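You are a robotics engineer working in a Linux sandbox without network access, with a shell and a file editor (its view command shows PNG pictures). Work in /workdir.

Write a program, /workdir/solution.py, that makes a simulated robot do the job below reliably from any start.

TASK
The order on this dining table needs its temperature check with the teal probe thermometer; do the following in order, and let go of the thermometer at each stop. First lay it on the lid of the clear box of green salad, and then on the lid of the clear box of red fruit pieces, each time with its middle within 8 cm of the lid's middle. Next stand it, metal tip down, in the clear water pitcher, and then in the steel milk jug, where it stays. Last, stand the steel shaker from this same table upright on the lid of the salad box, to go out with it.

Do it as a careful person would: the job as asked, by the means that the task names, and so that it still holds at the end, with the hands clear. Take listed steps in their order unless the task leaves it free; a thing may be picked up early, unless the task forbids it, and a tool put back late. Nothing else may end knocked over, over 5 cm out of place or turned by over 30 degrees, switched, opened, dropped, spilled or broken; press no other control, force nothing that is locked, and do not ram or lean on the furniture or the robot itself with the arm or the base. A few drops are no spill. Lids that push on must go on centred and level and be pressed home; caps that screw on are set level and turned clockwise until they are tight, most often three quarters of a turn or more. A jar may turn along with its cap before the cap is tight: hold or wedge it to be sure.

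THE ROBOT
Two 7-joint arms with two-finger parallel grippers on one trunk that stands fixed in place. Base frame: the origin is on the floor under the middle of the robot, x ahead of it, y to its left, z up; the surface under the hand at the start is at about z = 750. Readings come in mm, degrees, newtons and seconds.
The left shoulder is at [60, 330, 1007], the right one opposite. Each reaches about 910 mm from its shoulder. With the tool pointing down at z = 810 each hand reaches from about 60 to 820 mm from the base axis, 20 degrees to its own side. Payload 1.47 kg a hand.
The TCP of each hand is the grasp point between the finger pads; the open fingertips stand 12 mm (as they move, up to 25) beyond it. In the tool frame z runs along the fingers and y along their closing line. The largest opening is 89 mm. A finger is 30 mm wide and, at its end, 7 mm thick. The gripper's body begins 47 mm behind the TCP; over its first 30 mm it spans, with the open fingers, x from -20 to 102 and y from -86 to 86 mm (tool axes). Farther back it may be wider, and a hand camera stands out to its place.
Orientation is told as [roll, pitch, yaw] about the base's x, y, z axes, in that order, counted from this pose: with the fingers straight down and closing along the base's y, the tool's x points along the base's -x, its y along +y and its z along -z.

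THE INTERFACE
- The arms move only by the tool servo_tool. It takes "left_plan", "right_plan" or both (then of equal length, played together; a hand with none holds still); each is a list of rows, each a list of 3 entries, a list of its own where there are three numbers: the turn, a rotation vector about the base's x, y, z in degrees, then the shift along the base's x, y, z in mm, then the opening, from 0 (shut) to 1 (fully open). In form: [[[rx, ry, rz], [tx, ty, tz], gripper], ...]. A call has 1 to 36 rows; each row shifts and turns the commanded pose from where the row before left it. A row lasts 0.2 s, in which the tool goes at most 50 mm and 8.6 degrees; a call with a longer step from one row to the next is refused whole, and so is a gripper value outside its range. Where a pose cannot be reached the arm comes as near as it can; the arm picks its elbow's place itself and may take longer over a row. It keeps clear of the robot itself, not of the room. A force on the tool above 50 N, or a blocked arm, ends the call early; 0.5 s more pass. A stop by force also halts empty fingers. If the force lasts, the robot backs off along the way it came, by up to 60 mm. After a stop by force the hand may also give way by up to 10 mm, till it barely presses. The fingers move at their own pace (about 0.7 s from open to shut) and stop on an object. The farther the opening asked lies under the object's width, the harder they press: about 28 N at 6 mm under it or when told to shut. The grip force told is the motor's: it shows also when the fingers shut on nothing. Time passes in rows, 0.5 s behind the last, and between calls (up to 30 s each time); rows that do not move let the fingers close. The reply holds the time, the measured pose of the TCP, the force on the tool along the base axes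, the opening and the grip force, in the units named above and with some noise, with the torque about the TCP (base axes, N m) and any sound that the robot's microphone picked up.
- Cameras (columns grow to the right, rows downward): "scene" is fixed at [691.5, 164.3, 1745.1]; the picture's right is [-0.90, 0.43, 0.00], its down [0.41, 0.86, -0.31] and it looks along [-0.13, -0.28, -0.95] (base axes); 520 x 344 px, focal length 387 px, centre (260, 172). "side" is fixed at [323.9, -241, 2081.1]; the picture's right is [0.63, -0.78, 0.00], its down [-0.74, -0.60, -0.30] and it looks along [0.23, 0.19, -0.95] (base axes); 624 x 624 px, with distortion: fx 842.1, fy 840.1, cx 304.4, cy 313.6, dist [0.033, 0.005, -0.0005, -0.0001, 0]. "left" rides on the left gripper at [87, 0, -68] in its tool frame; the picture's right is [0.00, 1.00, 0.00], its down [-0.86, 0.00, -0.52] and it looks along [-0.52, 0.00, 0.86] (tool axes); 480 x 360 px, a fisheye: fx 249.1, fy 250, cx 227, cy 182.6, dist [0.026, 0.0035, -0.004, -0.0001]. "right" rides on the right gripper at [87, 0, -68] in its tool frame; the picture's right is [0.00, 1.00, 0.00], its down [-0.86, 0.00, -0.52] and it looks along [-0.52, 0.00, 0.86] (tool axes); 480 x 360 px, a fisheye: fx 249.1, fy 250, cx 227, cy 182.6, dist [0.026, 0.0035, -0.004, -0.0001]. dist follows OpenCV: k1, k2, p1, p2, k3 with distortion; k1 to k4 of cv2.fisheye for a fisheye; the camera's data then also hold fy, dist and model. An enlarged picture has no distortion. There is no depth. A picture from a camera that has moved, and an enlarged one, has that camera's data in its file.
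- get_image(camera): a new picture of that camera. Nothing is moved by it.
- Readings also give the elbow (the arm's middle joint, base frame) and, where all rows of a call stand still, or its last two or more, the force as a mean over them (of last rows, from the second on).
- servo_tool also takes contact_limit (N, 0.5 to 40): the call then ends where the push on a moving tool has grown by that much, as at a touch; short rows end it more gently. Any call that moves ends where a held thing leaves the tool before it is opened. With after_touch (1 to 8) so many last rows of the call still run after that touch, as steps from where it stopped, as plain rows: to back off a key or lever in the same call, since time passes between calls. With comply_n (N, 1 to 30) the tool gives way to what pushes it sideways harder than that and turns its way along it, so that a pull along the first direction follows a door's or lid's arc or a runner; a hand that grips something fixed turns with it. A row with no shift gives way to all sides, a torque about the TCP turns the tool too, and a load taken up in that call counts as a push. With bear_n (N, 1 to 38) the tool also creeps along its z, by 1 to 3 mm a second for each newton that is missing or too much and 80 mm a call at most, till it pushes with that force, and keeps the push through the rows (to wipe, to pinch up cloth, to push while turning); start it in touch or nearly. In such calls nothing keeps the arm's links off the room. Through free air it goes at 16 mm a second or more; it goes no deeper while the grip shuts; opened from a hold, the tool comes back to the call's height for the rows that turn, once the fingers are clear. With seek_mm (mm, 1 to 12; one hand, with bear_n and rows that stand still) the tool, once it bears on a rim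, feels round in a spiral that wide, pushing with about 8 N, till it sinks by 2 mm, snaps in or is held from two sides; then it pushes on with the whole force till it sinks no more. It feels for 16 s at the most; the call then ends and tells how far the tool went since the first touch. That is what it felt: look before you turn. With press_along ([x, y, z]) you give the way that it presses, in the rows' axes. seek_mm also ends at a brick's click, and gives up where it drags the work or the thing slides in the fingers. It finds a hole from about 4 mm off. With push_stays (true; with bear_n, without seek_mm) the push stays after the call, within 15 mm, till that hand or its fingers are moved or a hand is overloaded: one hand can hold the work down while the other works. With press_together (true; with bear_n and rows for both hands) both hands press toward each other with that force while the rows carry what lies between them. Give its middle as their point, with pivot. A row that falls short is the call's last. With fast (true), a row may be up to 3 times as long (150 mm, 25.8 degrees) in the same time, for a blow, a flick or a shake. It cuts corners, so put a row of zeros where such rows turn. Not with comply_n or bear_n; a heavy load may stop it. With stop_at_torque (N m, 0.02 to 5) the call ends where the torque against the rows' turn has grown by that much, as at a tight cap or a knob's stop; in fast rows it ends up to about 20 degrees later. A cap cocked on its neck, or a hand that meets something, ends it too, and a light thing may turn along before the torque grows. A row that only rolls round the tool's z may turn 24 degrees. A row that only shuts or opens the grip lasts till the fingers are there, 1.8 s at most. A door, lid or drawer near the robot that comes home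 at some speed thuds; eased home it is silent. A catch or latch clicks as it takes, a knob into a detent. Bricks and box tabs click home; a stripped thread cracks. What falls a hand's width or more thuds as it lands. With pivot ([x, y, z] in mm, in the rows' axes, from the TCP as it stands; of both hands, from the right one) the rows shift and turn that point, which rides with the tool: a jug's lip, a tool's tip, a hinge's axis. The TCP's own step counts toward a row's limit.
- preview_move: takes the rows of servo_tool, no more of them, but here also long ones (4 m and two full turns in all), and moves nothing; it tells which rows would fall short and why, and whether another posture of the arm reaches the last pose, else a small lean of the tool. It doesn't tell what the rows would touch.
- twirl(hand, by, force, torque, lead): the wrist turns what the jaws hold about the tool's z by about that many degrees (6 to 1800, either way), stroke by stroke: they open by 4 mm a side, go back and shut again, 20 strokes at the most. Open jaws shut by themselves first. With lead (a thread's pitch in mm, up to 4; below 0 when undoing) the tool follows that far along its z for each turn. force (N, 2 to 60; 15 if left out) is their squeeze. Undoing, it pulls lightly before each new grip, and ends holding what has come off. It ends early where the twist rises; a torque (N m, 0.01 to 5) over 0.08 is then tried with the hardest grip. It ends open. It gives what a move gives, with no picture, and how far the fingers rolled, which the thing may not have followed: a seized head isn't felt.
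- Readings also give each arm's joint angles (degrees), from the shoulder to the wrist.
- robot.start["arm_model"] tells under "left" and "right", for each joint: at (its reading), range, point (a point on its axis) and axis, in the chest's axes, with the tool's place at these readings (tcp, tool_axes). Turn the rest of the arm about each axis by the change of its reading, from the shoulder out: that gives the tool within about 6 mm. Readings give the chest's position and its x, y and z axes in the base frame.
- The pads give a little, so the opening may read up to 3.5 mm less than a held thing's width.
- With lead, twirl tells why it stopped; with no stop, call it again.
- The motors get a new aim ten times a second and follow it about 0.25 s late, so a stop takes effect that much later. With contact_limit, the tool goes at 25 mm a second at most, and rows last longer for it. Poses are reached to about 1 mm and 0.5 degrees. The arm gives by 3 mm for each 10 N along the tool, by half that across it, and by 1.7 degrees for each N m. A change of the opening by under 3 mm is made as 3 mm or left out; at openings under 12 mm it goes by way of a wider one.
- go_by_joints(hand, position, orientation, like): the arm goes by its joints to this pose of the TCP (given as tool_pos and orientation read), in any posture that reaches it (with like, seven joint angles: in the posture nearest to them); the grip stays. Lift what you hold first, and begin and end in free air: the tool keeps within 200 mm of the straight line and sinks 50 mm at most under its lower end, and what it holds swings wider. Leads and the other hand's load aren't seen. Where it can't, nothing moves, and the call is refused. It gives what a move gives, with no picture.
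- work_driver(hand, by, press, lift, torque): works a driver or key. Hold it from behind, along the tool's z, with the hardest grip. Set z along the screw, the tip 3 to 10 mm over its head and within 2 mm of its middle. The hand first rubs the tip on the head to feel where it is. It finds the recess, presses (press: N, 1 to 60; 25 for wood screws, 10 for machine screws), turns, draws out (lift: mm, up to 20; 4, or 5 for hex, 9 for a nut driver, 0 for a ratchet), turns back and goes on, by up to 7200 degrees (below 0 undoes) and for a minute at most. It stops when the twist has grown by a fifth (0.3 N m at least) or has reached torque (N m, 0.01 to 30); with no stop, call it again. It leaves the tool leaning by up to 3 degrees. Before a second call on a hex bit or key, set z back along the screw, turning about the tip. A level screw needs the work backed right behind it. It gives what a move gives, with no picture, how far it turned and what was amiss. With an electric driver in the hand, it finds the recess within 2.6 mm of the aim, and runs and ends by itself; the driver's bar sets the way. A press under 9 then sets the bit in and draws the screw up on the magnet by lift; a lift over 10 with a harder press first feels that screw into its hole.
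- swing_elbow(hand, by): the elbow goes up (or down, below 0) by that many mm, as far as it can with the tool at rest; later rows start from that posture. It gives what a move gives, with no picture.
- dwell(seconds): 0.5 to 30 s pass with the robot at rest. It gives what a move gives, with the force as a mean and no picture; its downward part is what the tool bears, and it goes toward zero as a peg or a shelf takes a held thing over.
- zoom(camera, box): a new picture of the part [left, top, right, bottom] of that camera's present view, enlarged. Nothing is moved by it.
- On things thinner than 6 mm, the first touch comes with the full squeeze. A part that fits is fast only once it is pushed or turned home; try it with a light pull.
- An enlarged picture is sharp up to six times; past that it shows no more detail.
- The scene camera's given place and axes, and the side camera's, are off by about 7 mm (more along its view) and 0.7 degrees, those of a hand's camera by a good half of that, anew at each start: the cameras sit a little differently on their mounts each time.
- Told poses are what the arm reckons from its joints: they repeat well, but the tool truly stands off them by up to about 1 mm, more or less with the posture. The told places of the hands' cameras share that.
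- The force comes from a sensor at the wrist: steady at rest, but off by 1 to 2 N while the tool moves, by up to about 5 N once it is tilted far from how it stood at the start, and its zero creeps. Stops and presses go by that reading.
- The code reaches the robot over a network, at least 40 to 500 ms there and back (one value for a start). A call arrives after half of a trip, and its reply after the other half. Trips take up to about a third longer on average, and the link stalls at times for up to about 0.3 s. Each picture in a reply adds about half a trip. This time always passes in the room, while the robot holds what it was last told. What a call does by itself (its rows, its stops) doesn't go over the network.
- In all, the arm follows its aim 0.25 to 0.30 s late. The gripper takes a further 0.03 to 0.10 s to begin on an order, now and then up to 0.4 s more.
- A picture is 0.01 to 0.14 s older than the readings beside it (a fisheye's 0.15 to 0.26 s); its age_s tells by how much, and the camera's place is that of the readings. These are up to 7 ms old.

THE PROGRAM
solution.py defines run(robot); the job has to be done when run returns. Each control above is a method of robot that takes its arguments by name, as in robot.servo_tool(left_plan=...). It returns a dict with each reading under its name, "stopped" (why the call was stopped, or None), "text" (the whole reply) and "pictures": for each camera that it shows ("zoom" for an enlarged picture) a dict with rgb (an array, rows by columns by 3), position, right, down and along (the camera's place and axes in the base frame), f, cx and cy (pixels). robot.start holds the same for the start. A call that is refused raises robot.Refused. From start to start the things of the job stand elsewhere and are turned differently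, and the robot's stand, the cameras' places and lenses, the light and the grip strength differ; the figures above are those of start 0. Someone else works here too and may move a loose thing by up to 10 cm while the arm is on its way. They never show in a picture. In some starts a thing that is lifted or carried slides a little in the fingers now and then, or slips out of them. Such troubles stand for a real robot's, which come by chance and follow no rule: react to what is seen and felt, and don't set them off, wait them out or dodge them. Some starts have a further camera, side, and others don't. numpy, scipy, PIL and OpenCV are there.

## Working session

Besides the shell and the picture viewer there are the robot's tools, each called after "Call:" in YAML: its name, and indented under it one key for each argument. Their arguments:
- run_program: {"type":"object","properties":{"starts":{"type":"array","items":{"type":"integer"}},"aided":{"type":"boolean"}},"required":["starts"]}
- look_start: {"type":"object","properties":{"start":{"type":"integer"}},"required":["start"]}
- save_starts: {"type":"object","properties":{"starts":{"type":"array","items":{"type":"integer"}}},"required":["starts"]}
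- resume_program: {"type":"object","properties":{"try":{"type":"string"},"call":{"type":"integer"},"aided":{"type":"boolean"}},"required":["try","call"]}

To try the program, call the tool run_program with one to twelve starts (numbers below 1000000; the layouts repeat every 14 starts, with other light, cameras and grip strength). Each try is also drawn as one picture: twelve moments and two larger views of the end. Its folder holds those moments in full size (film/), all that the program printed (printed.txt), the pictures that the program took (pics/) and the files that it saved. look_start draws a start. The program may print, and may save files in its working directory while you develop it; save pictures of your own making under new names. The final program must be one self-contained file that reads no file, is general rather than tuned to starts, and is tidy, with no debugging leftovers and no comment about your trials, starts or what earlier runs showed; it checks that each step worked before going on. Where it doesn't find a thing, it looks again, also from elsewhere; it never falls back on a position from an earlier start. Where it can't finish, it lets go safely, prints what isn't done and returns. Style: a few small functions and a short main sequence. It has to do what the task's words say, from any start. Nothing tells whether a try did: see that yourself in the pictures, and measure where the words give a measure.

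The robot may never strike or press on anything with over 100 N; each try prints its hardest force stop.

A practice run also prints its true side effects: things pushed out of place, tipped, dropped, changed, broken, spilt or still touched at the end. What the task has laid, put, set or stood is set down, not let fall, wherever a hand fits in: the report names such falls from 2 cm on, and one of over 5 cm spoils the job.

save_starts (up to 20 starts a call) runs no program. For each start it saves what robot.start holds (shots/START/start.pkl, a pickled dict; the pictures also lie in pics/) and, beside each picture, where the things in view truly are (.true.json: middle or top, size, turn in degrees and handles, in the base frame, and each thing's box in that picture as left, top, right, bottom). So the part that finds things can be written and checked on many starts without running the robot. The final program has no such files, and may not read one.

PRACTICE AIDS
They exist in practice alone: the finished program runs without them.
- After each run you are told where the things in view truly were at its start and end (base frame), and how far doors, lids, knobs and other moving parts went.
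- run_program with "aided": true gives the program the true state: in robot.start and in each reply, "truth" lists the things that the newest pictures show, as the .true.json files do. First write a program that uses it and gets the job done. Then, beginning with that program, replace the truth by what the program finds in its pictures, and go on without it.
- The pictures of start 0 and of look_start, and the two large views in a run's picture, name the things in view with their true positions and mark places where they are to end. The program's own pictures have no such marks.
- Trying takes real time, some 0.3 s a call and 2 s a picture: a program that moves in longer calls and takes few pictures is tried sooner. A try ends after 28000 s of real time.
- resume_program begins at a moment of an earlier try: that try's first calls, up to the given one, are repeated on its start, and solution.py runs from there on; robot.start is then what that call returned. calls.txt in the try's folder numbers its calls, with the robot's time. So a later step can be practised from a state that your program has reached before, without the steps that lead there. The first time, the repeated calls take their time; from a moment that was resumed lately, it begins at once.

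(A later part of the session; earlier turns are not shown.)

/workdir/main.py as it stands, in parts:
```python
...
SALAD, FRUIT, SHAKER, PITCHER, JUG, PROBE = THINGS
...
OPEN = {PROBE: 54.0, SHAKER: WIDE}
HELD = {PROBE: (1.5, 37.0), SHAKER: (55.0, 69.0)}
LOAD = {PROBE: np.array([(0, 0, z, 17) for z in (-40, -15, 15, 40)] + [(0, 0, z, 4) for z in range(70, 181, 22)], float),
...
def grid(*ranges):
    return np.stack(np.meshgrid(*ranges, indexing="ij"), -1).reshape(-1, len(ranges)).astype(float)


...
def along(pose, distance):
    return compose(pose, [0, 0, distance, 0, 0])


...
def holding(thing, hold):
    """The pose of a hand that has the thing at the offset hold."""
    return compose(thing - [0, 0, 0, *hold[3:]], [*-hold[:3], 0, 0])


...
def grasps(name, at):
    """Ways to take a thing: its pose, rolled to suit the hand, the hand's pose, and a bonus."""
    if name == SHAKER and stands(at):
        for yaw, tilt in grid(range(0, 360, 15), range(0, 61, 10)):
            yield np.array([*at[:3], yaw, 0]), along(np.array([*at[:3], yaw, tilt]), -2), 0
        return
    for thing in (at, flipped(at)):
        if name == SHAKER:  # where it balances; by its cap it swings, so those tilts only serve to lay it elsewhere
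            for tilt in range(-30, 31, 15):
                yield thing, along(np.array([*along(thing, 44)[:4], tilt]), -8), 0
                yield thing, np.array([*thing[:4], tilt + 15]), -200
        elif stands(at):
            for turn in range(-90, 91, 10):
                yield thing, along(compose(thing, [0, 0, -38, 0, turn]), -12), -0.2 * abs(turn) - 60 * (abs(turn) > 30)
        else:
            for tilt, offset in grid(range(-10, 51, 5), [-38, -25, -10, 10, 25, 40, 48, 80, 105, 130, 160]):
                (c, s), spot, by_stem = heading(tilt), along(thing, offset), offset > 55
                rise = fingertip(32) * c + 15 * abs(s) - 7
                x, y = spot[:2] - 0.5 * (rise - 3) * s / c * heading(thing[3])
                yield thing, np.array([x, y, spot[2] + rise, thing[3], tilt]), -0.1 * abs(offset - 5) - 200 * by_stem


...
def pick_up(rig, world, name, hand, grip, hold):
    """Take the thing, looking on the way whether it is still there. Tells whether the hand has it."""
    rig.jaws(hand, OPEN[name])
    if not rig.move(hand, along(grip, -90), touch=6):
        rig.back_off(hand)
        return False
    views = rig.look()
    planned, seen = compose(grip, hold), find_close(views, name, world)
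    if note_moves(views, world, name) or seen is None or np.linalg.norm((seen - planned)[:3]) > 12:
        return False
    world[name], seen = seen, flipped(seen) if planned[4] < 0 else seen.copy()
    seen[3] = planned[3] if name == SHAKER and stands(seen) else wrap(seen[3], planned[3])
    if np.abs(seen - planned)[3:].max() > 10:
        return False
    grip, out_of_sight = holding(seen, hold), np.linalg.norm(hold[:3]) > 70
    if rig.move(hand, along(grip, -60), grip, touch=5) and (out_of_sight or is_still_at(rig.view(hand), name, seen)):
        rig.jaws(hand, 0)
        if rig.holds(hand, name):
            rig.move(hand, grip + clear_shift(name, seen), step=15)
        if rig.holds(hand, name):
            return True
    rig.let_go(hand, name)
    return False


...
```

Call:
run_program:
  starts: [170,171,172,173,174,175,176,177,178,179,180,181]
  aided: true

```text
start 170: the program ran to its end; ended at 141 s after 84 calls; force stops 0; side effects: none; picture: runs/045_start170/film.png
truly, at the start (base frame, mm): probe thermometer middle [408.0, -43.0, 760.0], turned -6.0 degrees; salad box middle [572.0, 67.0, 780.0], turned 68.0 degrees; fruit box middle [380.0, 123.0, 780.0], turned -56.0 degrees; water pitcher top [540.0, -200.0, 754.0], turned -100.0 degrees; oregano shaker middle [440.0, 330.0, 815.0], turned 0.0 degrees; water pitcher middle [540.0, -229.0, 830.0], turned 0.0 degrees; milk jug middle [778.0, 134.0, 825.0], turned 60.0 degrees
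truly, at the end (base frame, mm): probe thermometer middle [408.0, -43.0, 760.0], turned -6.0 degrees; salad box middle [572.0, 67.0, 780.0], turned 68.0 degrees; fruit box middle [380.0, 123.0, 780.0], turned -56.0 degrees; oregano shaker middle [571.0, 65.0, 875.0], turned -32.0 degrees; water pitcher middle [540.0, -229.0, 830.0], turned 0.0 degrees

start 171: the program ran to its end; ended at 367 s after 260 calls; force stops 0; side effects: none; picture: runs/045_start171/film.png
truly, at the start (base frame, mm): probe thermometer middle [315.0, -222.0, 760.0], turned 95.0 degrees; salad box middle [748.0, 107.0, 780.0], turned 48.0 degrees; fruit box middle [417.0, 84.0, 780.0], turned 115.0 degrees; oregano shaker middle [390.0, 280.0, 815.0], turned 0.0 degrees; water pitcher middle [490.0, -279.0, 830.0], turned 0.0 degrees; milk jug middle [657.0, -163.0, 825.0], turned -1.0 degrees
truly, at the end (base frame, mm): probe thermometer middle [315.0, -222.0, 760.0], turned 95.0 degrees; salad box middle [748.0, 107.0, 780.0], turned 48.0 degrees; fruit box middle [417.0, 84.0, 780.0], turned 115.0 degrees; oregano shaker middle [741.0, 104.0, 875.0], turned -179.0 degrees; water pitcher middle [490.0, -279.0, 830.0], turned 0.0 degrees

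start 172: the program ran to its end; ended at 143 s after 72 calls; force stops 0; side effects: shaker tipped; shaker on the floor; shaker was dropped, not set down; picture: runs/045_start172/film.png
truly, at the start (base frame, mm): probe thermometer middle [378.0, -152.0, 760.0], turned -111.0 degrees; salad box middle [676.0, 75.0, 780.0], turned -155.0 degrees; fruit box middle [534.0, 20.0, 780.0], turned 88.0 degrees; water pitcher top [540.0, -300.0, 754.0], turned -100.0 degrees; oregano shaker middle [440.0, 230.0, 815.0], turned 0.0 degrees; water pitcher middle [540.0, -329.0, 830.0], turned 0.0 degrees; milk jug middle [750.0, -171.0, 825.0], turned 65.0 degrees
truly, at the end (base frame, mm): probe thermometer middle [378.0, -152.0, 760.0], turned -111.0 degrees; salad box middle [676.0, 75.0, 780.0], turned -155.0 degrees; fruit box middle [534.0, 20.0, 780.0], turned 88.0 degrees; water pitcher top [540.0, -300.0, 754.0], turned -100.0 degrees; oregano shaker middle [710.0, 651.0, 34.0], turned 169.0 degrees; water pitcher middle [540.0, -329.0, 830.0], turned 0.0 degrees
Stopped: I can't find the shaker. Not done: shaker to the salad box

start 173: the program ran to its end; ended at 205 s after 105 calls; force stops 0; side effects: none; picture: runs/045_start173/film.png
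truly, at the start (base frame, mm): probe thermometer middle [464.0, -211.0, 760.0], turned 0.0 degrees; salad box middle [512.0, -32.0, 780.0], turned -122.0 degrees; fruit box middle [358.0, 105.0, 780.0], turned 178.0 degrees; oregano shaker middle [440.0, 230.0, 815.0], turned 0.0 degrees; water pitcher middle [540.0, -329.0, 830.0], turned 0.0 degrees
truly, at the end (base frame, mm): probe thermometer middle [464.0, -211.0, 760.0], turned 0.0 degrees; salad box middle [512.0, -32.0, 780.0], turned -122.0 degrees; fruit box middle [358.0, 105.0, 780.0], turned 178.0 degrees; oregano shaker middle [508.0, -28.0, 875.0], turned -86.0 degrees; water pitcher middle [540.0, -329.0, 830.0], turned 0.0 degrees

start 174: the program ran to its end; ended at 150 s after 70 calls; force stops 0; side effects: shaker tipped; shaker was dropped, not set down; oregano shaker was let fall 31 cm into its place; picture: runs/045_start174/film.png
truly, at the start (base frame, mm): probe thermometer middle [410.0, -175.0, 760.0], turned 92.0 degrees; salad box middle [687.0, 56.0, 780.0], turned 117.0 degrees; fruit box middle [375.0, 42.0, 780.0], turned -139.0 degrees; oregano shaker middle [440.0, 230.0, 815.0], turned 0.0 degrees; water pitcher middle [540.0, -329.0, 830.0], turned 0.0 degrees
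truly, at the end (base frame, mm): probe thermometer middle [410.0, -175.0, 760.0], turned 92.0 degrees; salad box middle [687.0, 56.0, 780.0], turned 117.0 degrees; fruit box middle [375.0, 42.0, 780.0], turned -139.0 degrees; water pitcher top [540.0, -300.0, 754.0], turned -100.0 degrees; oregano shaker middle [544.0, 482.0, 489.0], turned -5.0 degrees; water pitcher middle [540.0, -329.0, 830.0], turned 0.0 degrees
Stopped: I can't find the shaker. Not done: shaker to the salad box

start 175: the program ran to its end; ended at 140 s after 72 calls; force stops 0; side effects: none; picture: runs/045_start175/film.png
truly, at the start (base frame, mm): probe thermometer middle [460.0, -42.0, 760.0], turned -85.0 degrees; salad box middle [661.0, 113.0, 780.0], turned 103.0 degrees; fruit box middle [350.0, 112.0, 780.0], turned -102.0 degrees; cook line stand middle [-3330.0, 3350.0, 380.0], turned 0.0 degrees; oregano shaker middle [390.0, 280.0, 815.0], turned 0.0 degrees; water pitcher middle [490.0, -279.0, 830.0], turned 0.0 degrees; milk jug middle [598.0, -83.0, 825.0], turned 11.0 degrees
truly, at the end (base frame, mm): probe thermometer middle [460.0, -42.0, 760.0], turned -85.0 degrees; salad box middle [661.0, 113.0, 780.0], turned 103.0 degrees; fruit box middle [350.0, 112.0, 780.0], turned -102.0 degrees; water pitcher top [490.0, -250.0, 754.0], turned -100.0 degrees; cook line stand middle [-3330.0, 3350.0, 380.0], turned 0.0 degrees; oregano shaker middle [658.0, 107.0, 875.0], turned -149.0 degrees; water pitcher middle [490.0, -279.0, 830.0], turned 0.0 degrees

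start 176: the program ran to its end; ended at 142 s after 70 calls; force stops 0; side effects: shaker tipped; shaker on the floor; shaker was dropped, not set down; picture: runs/045_start176/film.png
truly, at the start (base frame, mm): probe thermometer middle [492.0, -8.0, 760.0], turned 5.0 degrees; salad box middle [587.0, 184.0, 780.0], turned 138.0 degrees; fruit box middle [402.0, 164.0, 780.0], turned 118.0 degrees; oregano shaker middle [390.0, 330.0, 815.0], turned 0.0 degrees; water pitcher middle [490.0, -229.0, 830.0], turned 0.0 degrees
truly, at the end (base frame, mm): probe thermometer middle [492.0, -8.0, 760.0], turned 5.0 degrees; salad box middle [587.0, 184.0, 780.0], turned 138.0 degrees; fruit box middle [402.0, 164.0, 780.0], turned 118.0 degrees; oregano shaker middle [132.0, 516.0, 34.0], turned -114.0 degrees; water pitcher middle [490.0, -229.0, 830.0], turned 0.0 degrees
Stopped: I can't find the shaker. Not done: shaker to the salad box

start 177: the program ran to its end; ended at 166 s after 71 calls; force stops 0; side effects: shaker tipped; shaker was dropped, not set down; picture: runs/045_start177/film.png
truly, at the start (base frame, mm): probe thermometer middle [410.0, -54.0, 760.0], turned 15.0 degrees; salad box middle [631.0, 166.0, 780.0], turned 131.0 degrees; fruit box middle [365.0, 172.0, 780.0], turned 62.0 degrees; oregano shaker middle [440.0, 330.0, 815.0], turned 0.0 degrees; water pitcher middle [540.0, -229.0, 830.0], turned 0.0 degrees; milk jug middle [693.0, -65.0, 825.0], turned -11.0 degrees
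truly, at the end (base frame, mm): probe thermometer middle [410.0, -54.0, 760.0], turned 15.0 degrees; salad box middle [631.0, 166.0, 780.0], turned 131.0 degrees; fruit box middle [365.0, 172.0, 780.0], turned 62.0 degrees; oregano shaker middle [597.0, 652.0, 489.0], turned 6.0 degrees; water pitcher middle [540.0, -229.0, 830.0], turned 0.0 degrees
Stopped: I can't find the shaker. Not done: shaker to the salad box

start 178: the program ran to its end; ended at 142 s after 71 calls; force stops 0; side effects: shaker tipped; shaker on the floor; shaker was dropped, not set down; picture: runs/045_start178/film.png
truly, at the start (base frame, mm): probe thermometer middle [404.0, -125.0, 760.0], turned 103.0 degrees; salad box middle [563.0, 66.0, 780.0], turned -89.0 degrees; fruit box middle [374.0, 91.0, 780.0], turned 66.0 degrees; water pitcher top [540.0, -300.0, 754.0], turned -100.0 degrees; oregano shaker middle [440.0, 230.0, 815.0], turned 0.0 degrees; water pitcher middle [540.0, -329.0, 830.0], turned 0.0 degrees; milk jug middle [724.0, -124.0, 825.0], turned -139.0 degrees
truly, at the end (base frame, mm): probe thermometer middle [404.0, -125.0, 760.0], turned 103.0 degrees; salad box middle [563.0, 66.0, 780.0], turned -89.0 degrees; fruit box middle [374.0, 91.0, 780.0], turned 66.0 degrees; water pitcher top [540.0, -300.0, 754.0], turned -100.0 degrees; oregano shaker middle [374.0, 1236.0, 34.0], turned 17.0 degrees; water pitcher middle [540.0, -329.0, 830.0], turned 0.0 degrees
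Stopped: I can't find the shaker. Not done: shaker to the salad box

start 179: the program ran to its end; ended at 157 s after 71 calls; force stops 0; side effects: none; picture: runs/045_start179/film.png
truly, at the start (base frame, mm): probe thermometer middle [481.0, -76.0, 760.0], turned -180.0 degrees; salad box middle [726.0, 67.0, 780.0], turned -10.0 degrees; fruit box middle [393.0, 81.0, 780.0], turned 125.0 degrees; water pitcher top [540.0, -300.0, 754.0], turned -100.0 degrees; oregano shaker middle [440.0, 230.0, 815.0], turned 0.0 degrees; water pitcher middle [540.0, -329.0, 830.0], turned 0.0 degrees
truly, at the end (base frame, mm): probe thermometer middle [481.0, -76.0, 760.0], turned -180.0 degrees; salad box middle [738.0, 63.0, 780.0], turned -4.0 degrees; fruit box middle [391.0, 81.0, 780.0], turned 124.0 degrees; water pitcher top [540.0, -300.0, 754.0], turned -100.0 degrees; oregano shaker middle [720.0, 67.0, 875.0], turned -89.0 degrees; water pitcher middle [540.0, -329.0, 830.0], turned 0.0 degrees

start 180: the program ran to its end; ended at 184 s after 87 calls; force stops 0; side effects: shaker tipped; shaker was dropped, not set down; picture: runs/045_start180/film.png
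truly, at the start (base frame, mm): probe thermometer middle [460.0, -138.0, 760.0], turned -76.0 degrees; salad box middle [639.0, 139.0, 780.0], turned 73.0 degrees; fruit box middle [413.0, 53.0, 780.0], turned -173.0 degrees; water pitcher top [590.0, -250.0, 754.0], turned -100.0 degrees; oregano shaker middle [490.0, 280.0, 815.0], turned 0.0 degrees; water pitcher middle [590.0, -279.0, 830.0], turned 0.0 degrees
truly, at the end (base frame, mm): probe thermometer middle [437.0, -158.0, 760.0], turned -57.0 degrees; salad box middle [639.0, 139.0, 780.0], turned 73.0 degrees; fruit box middle [408.0, 52.0, 780.0], turned -176.0 degrees; water pitcher top [590.0, -250.0, 754.0], turned -100.0 degrees; oregano shaker middle [621.0, -126.0, 784.0], turned -11.0 degrees; water pitcher middle [590.0, -279.0, 830.0], turned 0.0 degrees
Stopped: I can't get hold of the shaker where it is. Not done: shaker to the salad box

start 181: the program ran to its end; ended at 147 s after 87 calls; force stops 0; side effects: oregano shaker was let fall 5 cm into its place; picture: runs/045_start181/film.png
truly, at the start (base frame, mm): probe thermometer middle [312.0, -4.0, 760.0], turned -85.0 degrees; salad box middle [603.0, 82.0, 780.0], turned 132.0 degrees; fruit box middle [446.0, 31.0, 780.0], turned -108.0 degrees; water pitcher top [490.0, -300.0, 754.0], turned -100.0 degrees; oregano shaker middle [390.0, 230.0, 815.0], turned 0.0 degrees; water pitcher middle [490.0, -329.0, 830.0], turned 0.0 degrees
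truly, at the end (base frame, mm): probe thermometer middle [312.0, -4.0, 760.0], turned -85.0 degrees; salad box middle [603.0, 82.0, 780.0], turned 132.0 degrees; fruit box middle [446.0, 31.0, 780.0], turned -108.0 degrees; water pitcher top [490.0, -300.0, 754.0], turned -100.0 degrees; oregano shaker middle [603.0, 81.0, 875.0], turned -35.0 degrees; water pitcher middle [490.0, -329.0, 830.0], turned 0.0 degrees
```

```bash
cd /workdir && cp main_v31.py solution.py; for s in 170 171 172 173 174 175 176 177 178 179 180 181; do echo == $s; grep -E "DROP|^shaker|pick|true shaker|lower|placed|short|MOVED|still False|no reach|find shaker on.*782" runs/045_start$s/notes.txt | cut -c1-135; done
```

```text
== 170
shaker -> salad box: ('right', [441.1, 330.6, 860.7, 60.0, 30.0], [0.0, 0.0, 2.0, 0.0, -30.0]) t=48 (13.6s)
  pick False width 88.8 (12.2s)
shaker -> salad box: ('right', [388.9, 257.5, 861.0, 60.0, 10.0], [-0.0, -0.0, 2.0, 0.0, -10.0]) t=63 (15.6s)
  pick True width 63.2 (33.4s)
    DROP shaker [471.9, 170.8, 960.5, 51.2, 10.0]
shaker -> salad box: ('left', [478.1, 188.9, 861.0, -15.0, 10.0], [-0.0, -0.0, 2.0, 0.0, -10.0]) t=104 (23.8s)
  pick True width 63.6 (34.0s)
    true shaker tilt 1.0
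  lower True off [-0.8, -0.9, 0.7, -0.3, -0.2] (15.4s)
  placed True (0.0s)
  placed True (0.0s)
== 171
shaker -> salad box: ('left', [390.7, 277.9, 860.9, 90.0, 20.0], [-0.0, -0.0, 2.0, 0.0, -20.0]) t=47 (12.9s)
  pick True width 63.6 (28.7s)
    DROP shaker [666.6, 143.5, 971.9, 4.2, 20.2]
    find shaker on its side [11, 12, 13] [587.7, 231.3, 782.0, 317.0, 90.0] ev [0.92, 0.34, 0.66] (2.1s)
shaker -> salad box: ('left', [617.0, 204.0, 788.9, 137.0, -30.0], [38.1, -0.0, -14.0, 0.0, -60.0]) t=88 (20.7s)
  pick True width 64.0 (35.7s)
    no reach left [740.8, 109.1, 879.0, -20.0, 60.0]
    no reach left [740.8, 109.1, 879.0, -20.0, 60.0]
    no reach left [741.3, 110.2, 879.0, -30.0, 60.0]
    no reach left [741.3, 110.2, 879.0, -30.0, 60.0]
    no reach left [742.0, 111.2, 879.0, -40.0, 60.0]
    no reach left [742.0, 111.2, 879.0, -40.0, 60.0]
    no reach left [742.8, 112.1, 879.0, -50.0, 60.0]
    no reach left [742.8, 112.1, 879.0, -50.0, 60.0]
    no reach left [743.8, 112.8, 879.0, -60.0, 60.0]
    no reach left [743.8, 112.8, 879.0, -60.0, 60.0]
    no reach left [744.9, 113.3, 879.0, -70.0, 60.0]
    no reach left [744.9, 113.3, 879.0, -70.0, 60.0]
    no reach left [740.4, 105.6, 879.0, 10.0, 60.0]
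    no reach left [740.4, 105.6, 879.0, 10.0, 60.0]
    no reach left [740.8, 104.4, 879.0, 20.0, 60.0]
    no reach left [740.8, 104.4, 879.0, 20.0, 60.0]
    no reach left [741.3, 103.3, 879.0, 30.0, 60.0]
    no reach left [741.3, 103.3, 879.0, 30.0, 60.0]
    no reach left [742.0, 102.3, 879.0, 40.0, 60.0]
    no reach left [742.0, 102.3, 879.0, 40.0, 60.0]
    no reach left [742.8, 101.5, 879.0, 50.0, 60.0]
    no reach left [742.8, 101.5, 879.0, 50.0, 60.0]
    no reach left [742.8, 112.1, 879.0, -50.0, 60.0]
    no reach left [742.8, 112.1, 879.0, -50.0, 60.0]
    no reach left [744.9, 113.3, 879.0, -70.0, 60.0]
    no reach left [744.9, 113.3, 879.0, -70.0, 60.0]
    no reach left [746.1, 113.6, 879.0, -80.0, 60.0]
    no reach left [746.1, 113.6, 879.0, -80.0, 60.0]
    no reach left [747.3, 113.7, 879.0, -90.0, 60.0]
    no reach left [747.3, 113.7, 879.0, -90.0, 60.0]
    no reach left [742.0, 102.3, 879.0, 40.0, 60.0]
    no reach left [742.0, 102.3, 879.0, 40.0, 60.0]
    no reach left [742.8, 101.5, 879.0, 50.0, 60.0]
    no reach left [742.8, 101.5, 879.0, 50.0, 60.0]
    no reach left [746.1, 113.6, 879.0, -80.0, 60.0]
    no reach left [746.1, 113.6, 879.0, -80.0, 60.0]
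    no reach left [453.5, -102.5, 819.0, -30.0, 60.0]
    no reach left [453.5, -102.5, 819.0, -30.0, 60.0]
    no reach left [428.4, -109.3, 819.0, -30.0, 60.0]
    no reach left [428.4, -109.3, 819.0, -30.0, 60.0]
    no reach left [444.0, -92.6, 819.0, -30.0, 60.0]
    no reach left [444.0, -92.6, 819.0, -30.0, 60.0]
    no reach left [469.8, -85.9, 819.0, -0.0, 60.0]
    no reach left [469.8, -85.9, 819.0, -0.0, 60.0]
    no reach left [463.0, -100.0, 819.0, -120.0, 60.0]
    no reach left [463.0, -100.0, 819.0, -120.0, 60.0]
    no reach left [437.9, -106.8, 819.0, -120.0, 60.0]
    no reach left [437.9, -106.8, 819.0, -120.0, 60.0]
    no reach left [488.8, -73.9, 819.0, 0.0, 60.0]
    no reach left [488.8, -73.9, 819.0, 0.0, 60.0]
    no reach left [458.4, -103.1, 819.0, -120.0, 60.0]
    no reach left [458.4, -103.1, 819.0, -120.0, 60.0]
    no reach left [452.6, -106.0, 819.0, 0.0, 60.0]
    no reach left [452.6, -106.0, 819.0, 0.0, 60.0]
    no reach left [443.1, -96.1, 819.0, -0.0, 60.0]
    no reach left [443.1, -96.1, 819.0, -0.0, 60.0]
    no reach left [557.1, -19.3, 819.0, 30.0, 60.0]
    no reach left [557.1, -19.3, 819.0, 30.0, 60.0]
    no reach left [422.2, -110.9, 819.0, -120.0, 60.0]
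    no reach left [422.2, -110.9, 819.0, -120.0, 60.0]
    move left short by [0.4, 0.0, -309.8, -0.0, -0.2] stopped in row 11 (left hand): the force on the tool changed by as much as was as
shaker -> salad box: ('left', [412.0, 470.8, 860.9, 90.0, 20.0], [-0.0, -0.0, 2.0, 0.0, -20.0]) t=190 (22.4s)
    find shaker on its side [21, 22, 23] [585.1, 229.6, 782.0, 315.2, 90.0] ev [0.28, 0.45, 1.04] (1.5s)
  pick False width 88.8 (11.4s)
    find shaker on its side [24, 25, 26] [584.7, 229.2, 782.0, 315.7, 90.0] ev [0.31, 0.45, 1.04] (1.5s)
shaker -> salad box: None t=194 (0.1s)
shaker -> table: ('left', [614.7, 199.9, 789.7, -44.3, 15.0], [-42.5, -0.0, -3.4, 0.0, 75.0]) t=208 (17.2s)
    still False [30] (0.1s)
  pick False width 88.8 (34.2s)
    find shaker on its side [31, 32, 33] [585.6, 230.7, 782.0, 318.8, 90.0] ev [1.3, 0.46, 0.0] (1.4s)
    find shaker on its side [34, 36, 38, 35, 37, 39] [583.0, 227.7, 782.0, 319.2, 90.0] ev [1.11, 0.79, 1.02, 0.43, 0.96, 0.37] (2.9s)
shaker -> salad box: None t=249 (0.1s)
shaker -> table: ('left', [613.3, 201.6, 788.9, -40.8, 30.0], [-38.1, -0.0, -14.0, 0.0, 60.0]) t=275 (9.7s)
  pick True width 63.6 (33.7s)
    true shaker tilt 93.0
  lower True off [-0.5, 0.3, -0.5, -0.2, -0.1] (18.9s)
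    find shaker on its side [48, 49, 50] [448.2, -95.4, 782.0, 329.9, 90.0] ev [1.17, 0.44, 0.0] (1.5s)
  placed False (0.0s)
shaker -> salad box: ('right', [482.7, -115.5, 788.9, 149.9, -30.0], [38.1, 0.0, -14.0, 0.0, -60.0]) t=324 (23.8s)
  pick True width 64.0 (35.8s)
    true shaker tilt 3.0
  lower True off [-0.3, 0.1, 2.0, 0.1, -0.1] (13.3s)
  placed True (0.0s)
  placed True (0.0s)
== 172
shaker -> salad box: ('left', [440.6, 228.6, 861.0, -15.0, 10.0], [-0.0, -0.0, 2.0, 0.0, -10.0]) t=50 (14.3s)
  pick True width 63.6 (34.6s)
    DROP shaker [598.1, 124.8, 962.7, -18.2, 9.9]
== 173
shaker -> salad box: ('right', [439.8, 231.5, 861.0, 60.0, 10.0], [-0.0, -0.0, 2.0, 0.0, -10.0]) t=49 (18.1s)
    move right short by [-1.7, 0.2, -5.0, -0.3, -0.3] stopped in row 3 (right hand): the held thing left the tool; the commanded pose i
  pick False width 88.8 (43.8s)
shaker -> salad box: ('right', [448.4, 232.1, 860.9, 60.0, 20.0], [-0.0, 0.0, 2.0, 0.0, -20.0]) t=78 (14.6s)
  pick True width 63.6 (32.0s)
    DROP shaker [463.5, 166.6, 932.3, 52.6, 20.2]
    no reach left [400.0, 200.0, 1160.0, 0.0, 25.0]
    find shaker on its side [21, 23, 25, 22, 24, 26] [552.4, 290.8, 782.0, 236.1, 90.0] ev [0.63, 0.79, 0.58, 0.37, 0.43, 0.08] (6.0s)
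shaker -> salad box: ('left', [530.1, 257.6, 788.9, 56.1, -30.0], [38.1, 0.0, -14.0, 0.0, -60.0]) t=161 (12.7s)
  pick True width 64.1 (38.5s)
    true shaker tilt 3.0
  lower True off [0.1, -0.5, 1.9, 0.0, 0.0] (14.3s)
  placed True (0.0s)
  placed True (0.0s)
== 174
shaker -> salad box: ('right', [442.6, 228.4, 860.7, 60.0, 30.0], [0.0, -0.0, 2.0, 0.0, -30.0]) t=50 (15.2s)
  pick True width 63.1 (31.1s)
    DROP shaker [497.6, 189.3, 925.3, 53.1, 29.9]
    move right short by [-1.6, 0.6, 10.1, 0.2, 0.5] None 87.6 t 89.5
== 175
shaker -> salad box: ('right', [391.7, 278.7, 860.7, 60.0, 30.0], [0.0, 0.0, 2.0, 0.0, -30.0]) t=50 (16.6s)
  pick True width 63.2 (36.0s)
    DROP shaker [544.9, 179.9, 954.3, 48.5, 29.9]
    find shaker on its side [11, 12, 13] [514.7, 292.3, 782.0, 284.4, 90.0] ev [0.98, 0.93, 0.79] (1.6s)
shaker -> salad box: ('left', [524.6, 253.5, 788.9, 104.4, -30.0], [38.1, -0.0, -14.0, 0.0, -60.0]) t=95 (25.4s)
  pick True width 64.1 (38.9s)
    true shaker tilt 4.0
  lower True off [-0.6, -0.2, 7.3, -0.1, -0.1] (13.2s)
  placed True (0.0s)
  placed True (0.0s)
== 176
shaker -> salad box: ('right', [390.8, 331.0, 860.7, 60.0, 30.0], [0.0, 0.0, 2.0, 0.0, -30.0]) t=47 (14.3s)
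  pick True width 63.2 (36.2s)
    DROP shaker [552.7, 209.8, 975.8, 43.4, 30.0]
== 177
shaker -> salad box: ('right', [440.1, 333.0, 860.7, 60.0, 30.0], [0.0, 0.0, 2.0, 0.0, -30.0]) t=53 (15.2s)
  pick True width 63.3 (41.1s)
    DROP shaker [632.0, 166.8, 965.1, 40.1, 29.9]
== 178
shaker -> salad box: ('right', [440.5, 231.8, 861.0, 60.0, 10.0], [-0.0, -0.0, 2.0, 0.0, -10.0]) t=52 (13.3s)
  pick True width 63.2 (30.1s)
    DROP shaker [566.1, 68.3, 982.5, 39.9, 10.3]
== 179
shaker -> salad box: ('left', [440.5, 231.4, 860.9, -75.0, 20.0], [-0.0, 0.0, 2.0, 0.0, -20.0]) t=56 (15.1s)
  pick True width 63.6 (36.0s)
    DROP shaker [581.5, 149.7, 947.9, -47.4, 19.8]
    find shaker on its side [11, 12, 13] [530.9, -1.3, 782.0, 112.6, 90.0] ev [1.06, 0.8, 0.91] (2.6s)
shaker -> salad box: ('left', [515.6, 35.6, 788.9, -67.4, -30.0], [38.1, -0.0, -14.0, 0.0, -60.0]) t=103 (20.1s)
  pick True width 63.6 (45.1s)
    true shaker tilt 3.0
  lower True off [-0.7, -0.2, 1.3, -0.3, 0.1] (17.9s)
  placed True (0.0s)
  placed True (0.0s)
== 180
shaker -> salad box: ('left', [491.1, 282.1, 861.0, 0.0, 10.0], [0.0, 0.0, 2.0, 0.0, -10.0]) t=49 (11.2s)
    move left short by [3.7, 0.3, -28.2, 0.2, 0.2] stopped in row 7 (left hand): the force on the tool changed by as much as was asked;
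  pick False width 88.8 (28.9s)
shaker -> salad box: ('left', [523.5, 243.4, 861.0, -15.0, 10.0], [-0.0, -0.0, 2.0, 0.0, -10.0]) t=70 (16.2s)
  pick True width 63.3 (29.8s)
    DROP shaker [608.7, 168.4, 973.2, -18.4, 10.2]
    find shaker on its side [17, 18, 19] [630.9, -78.7, 782.0, 259.1, 90.0] ev [0.59, 0.38, 0.76] (2.6s)
shaker -> salad box: None t=97 (0.0s)
shaker -> table: None t=97 (0.0s)
    find shaker on its side [20, 22, 24, 21, 23, 25] [630.9, -79.3, 782.0, 259.0, 90.0] ev [0.53, 0.67, 0.31, 0.46, 0.62, 0.33] (12.1s)
shaker -> salad box: None t=119 (0.0s)
shaker -> table: None t=119 (0.0s)
    find shaker on its side [27, 29, 31, 28, 30, 32] [631.3, -79.4, 782.0, 258.7, 90.0] ev [0.52, 0.71, 0.36, 0.44, 0.64, 0.36] (2.9s)
shaker -> salad box: None t=163 (0.0s)
shaker -> table: None t=163 (0.0s)
== 181
shaker -> salad box: ('right', [389.6, 232.1, 860.9, 60.0, 20.0], [-0.0, 0.0, 2.0, 0.0, -20.0]) t=48 (15.4s)
    still False [10] (0.0s)
  pick False width 88.7 (37.4s)
shaker -> salad box: ('right', [389.5, 167.0, 860.9, 60.0, 20.0], [-0.0, 0.0, 2.0, 0.0, -20.0]) t=74 (16.1s)
  pick True width 63.2 (31.4s)
    DROP shaker [558.4, 99.0, 978.7, 44.1, 20.0]
shaker -> salad box: ('right', [566.3, 100.8, 920.9, 45.0, 20.0], [-0.0, 0.0, 2.0, 0.0, -20.0]) t=111 (12.5s)
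  pick True width 63.6 (27.4s)
    true shaker tilt 1.0
  lower True off [0.7, 0.3, -0.2, -0.1, 0.3] (16.2s)
  placed True (0.0s)
  placed True (0.0s)
```

```bash
cd /workdir && python - <<'EOF'
s=open('main.py').read()
def rep(a,b):
    global s
    assert s.count(a)==1,a
    s=s.replace(a,b)
rep('''        if name == SHAKER:  # where it balances; by its cap it swings, so those tilts only serve to lay it elsewhere
            for tilt in range(-30, 31, 15):
                yield thing, along(np.array([*along(thing, 44)[:4], tilt]), -8), 0
                yield thing, np.array([*thing[:4], tilt + 15]), -200
''','''        if name == SHAKER:
            for tilt, offset in grid(range(-30, 31, 15), [0, 44, 88]):
                balanced = offset == 44  # held by an end it swings, which only does for laying it down elsewhere
                if balanced or tilt > -30:
                    yield thing, along(np.array([*along(thing, offset)[:4], tilt]), -8), 0 if balanced else -200
''')
rep("SHAKER: (55.0, 69.0)}","SHAKER: (55.0, 77.0)}")
rep('''    grip, out_of_sight = holding(seen, hold), np.linalg.norm(hold[:3]) > 70
''','''    grip, out_of_sight = holding(seen, hold), np.linalg.norm(hold[:3]) > 70 or name == SHAKER and hold[0] < -30
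''')
open('main.py','w').write(s)
EOF
cp main.py main_v36.py; (cat main.py dbg.py; echo "STEPS = STEPS[4:]") > solution.py; python -c "import main"; grep -n -A4 dwell runs/045_start180/calls.txt
```

```text
49:49 88.3 s dwell
50-50 89.7 s servo_tool
51:51 91.7 s dwell
52-52 93.1 s servo_tool
53-53 97.3 s servo_tool
54-54 97.3 s get_image
55-55 97.4 s get_image
```

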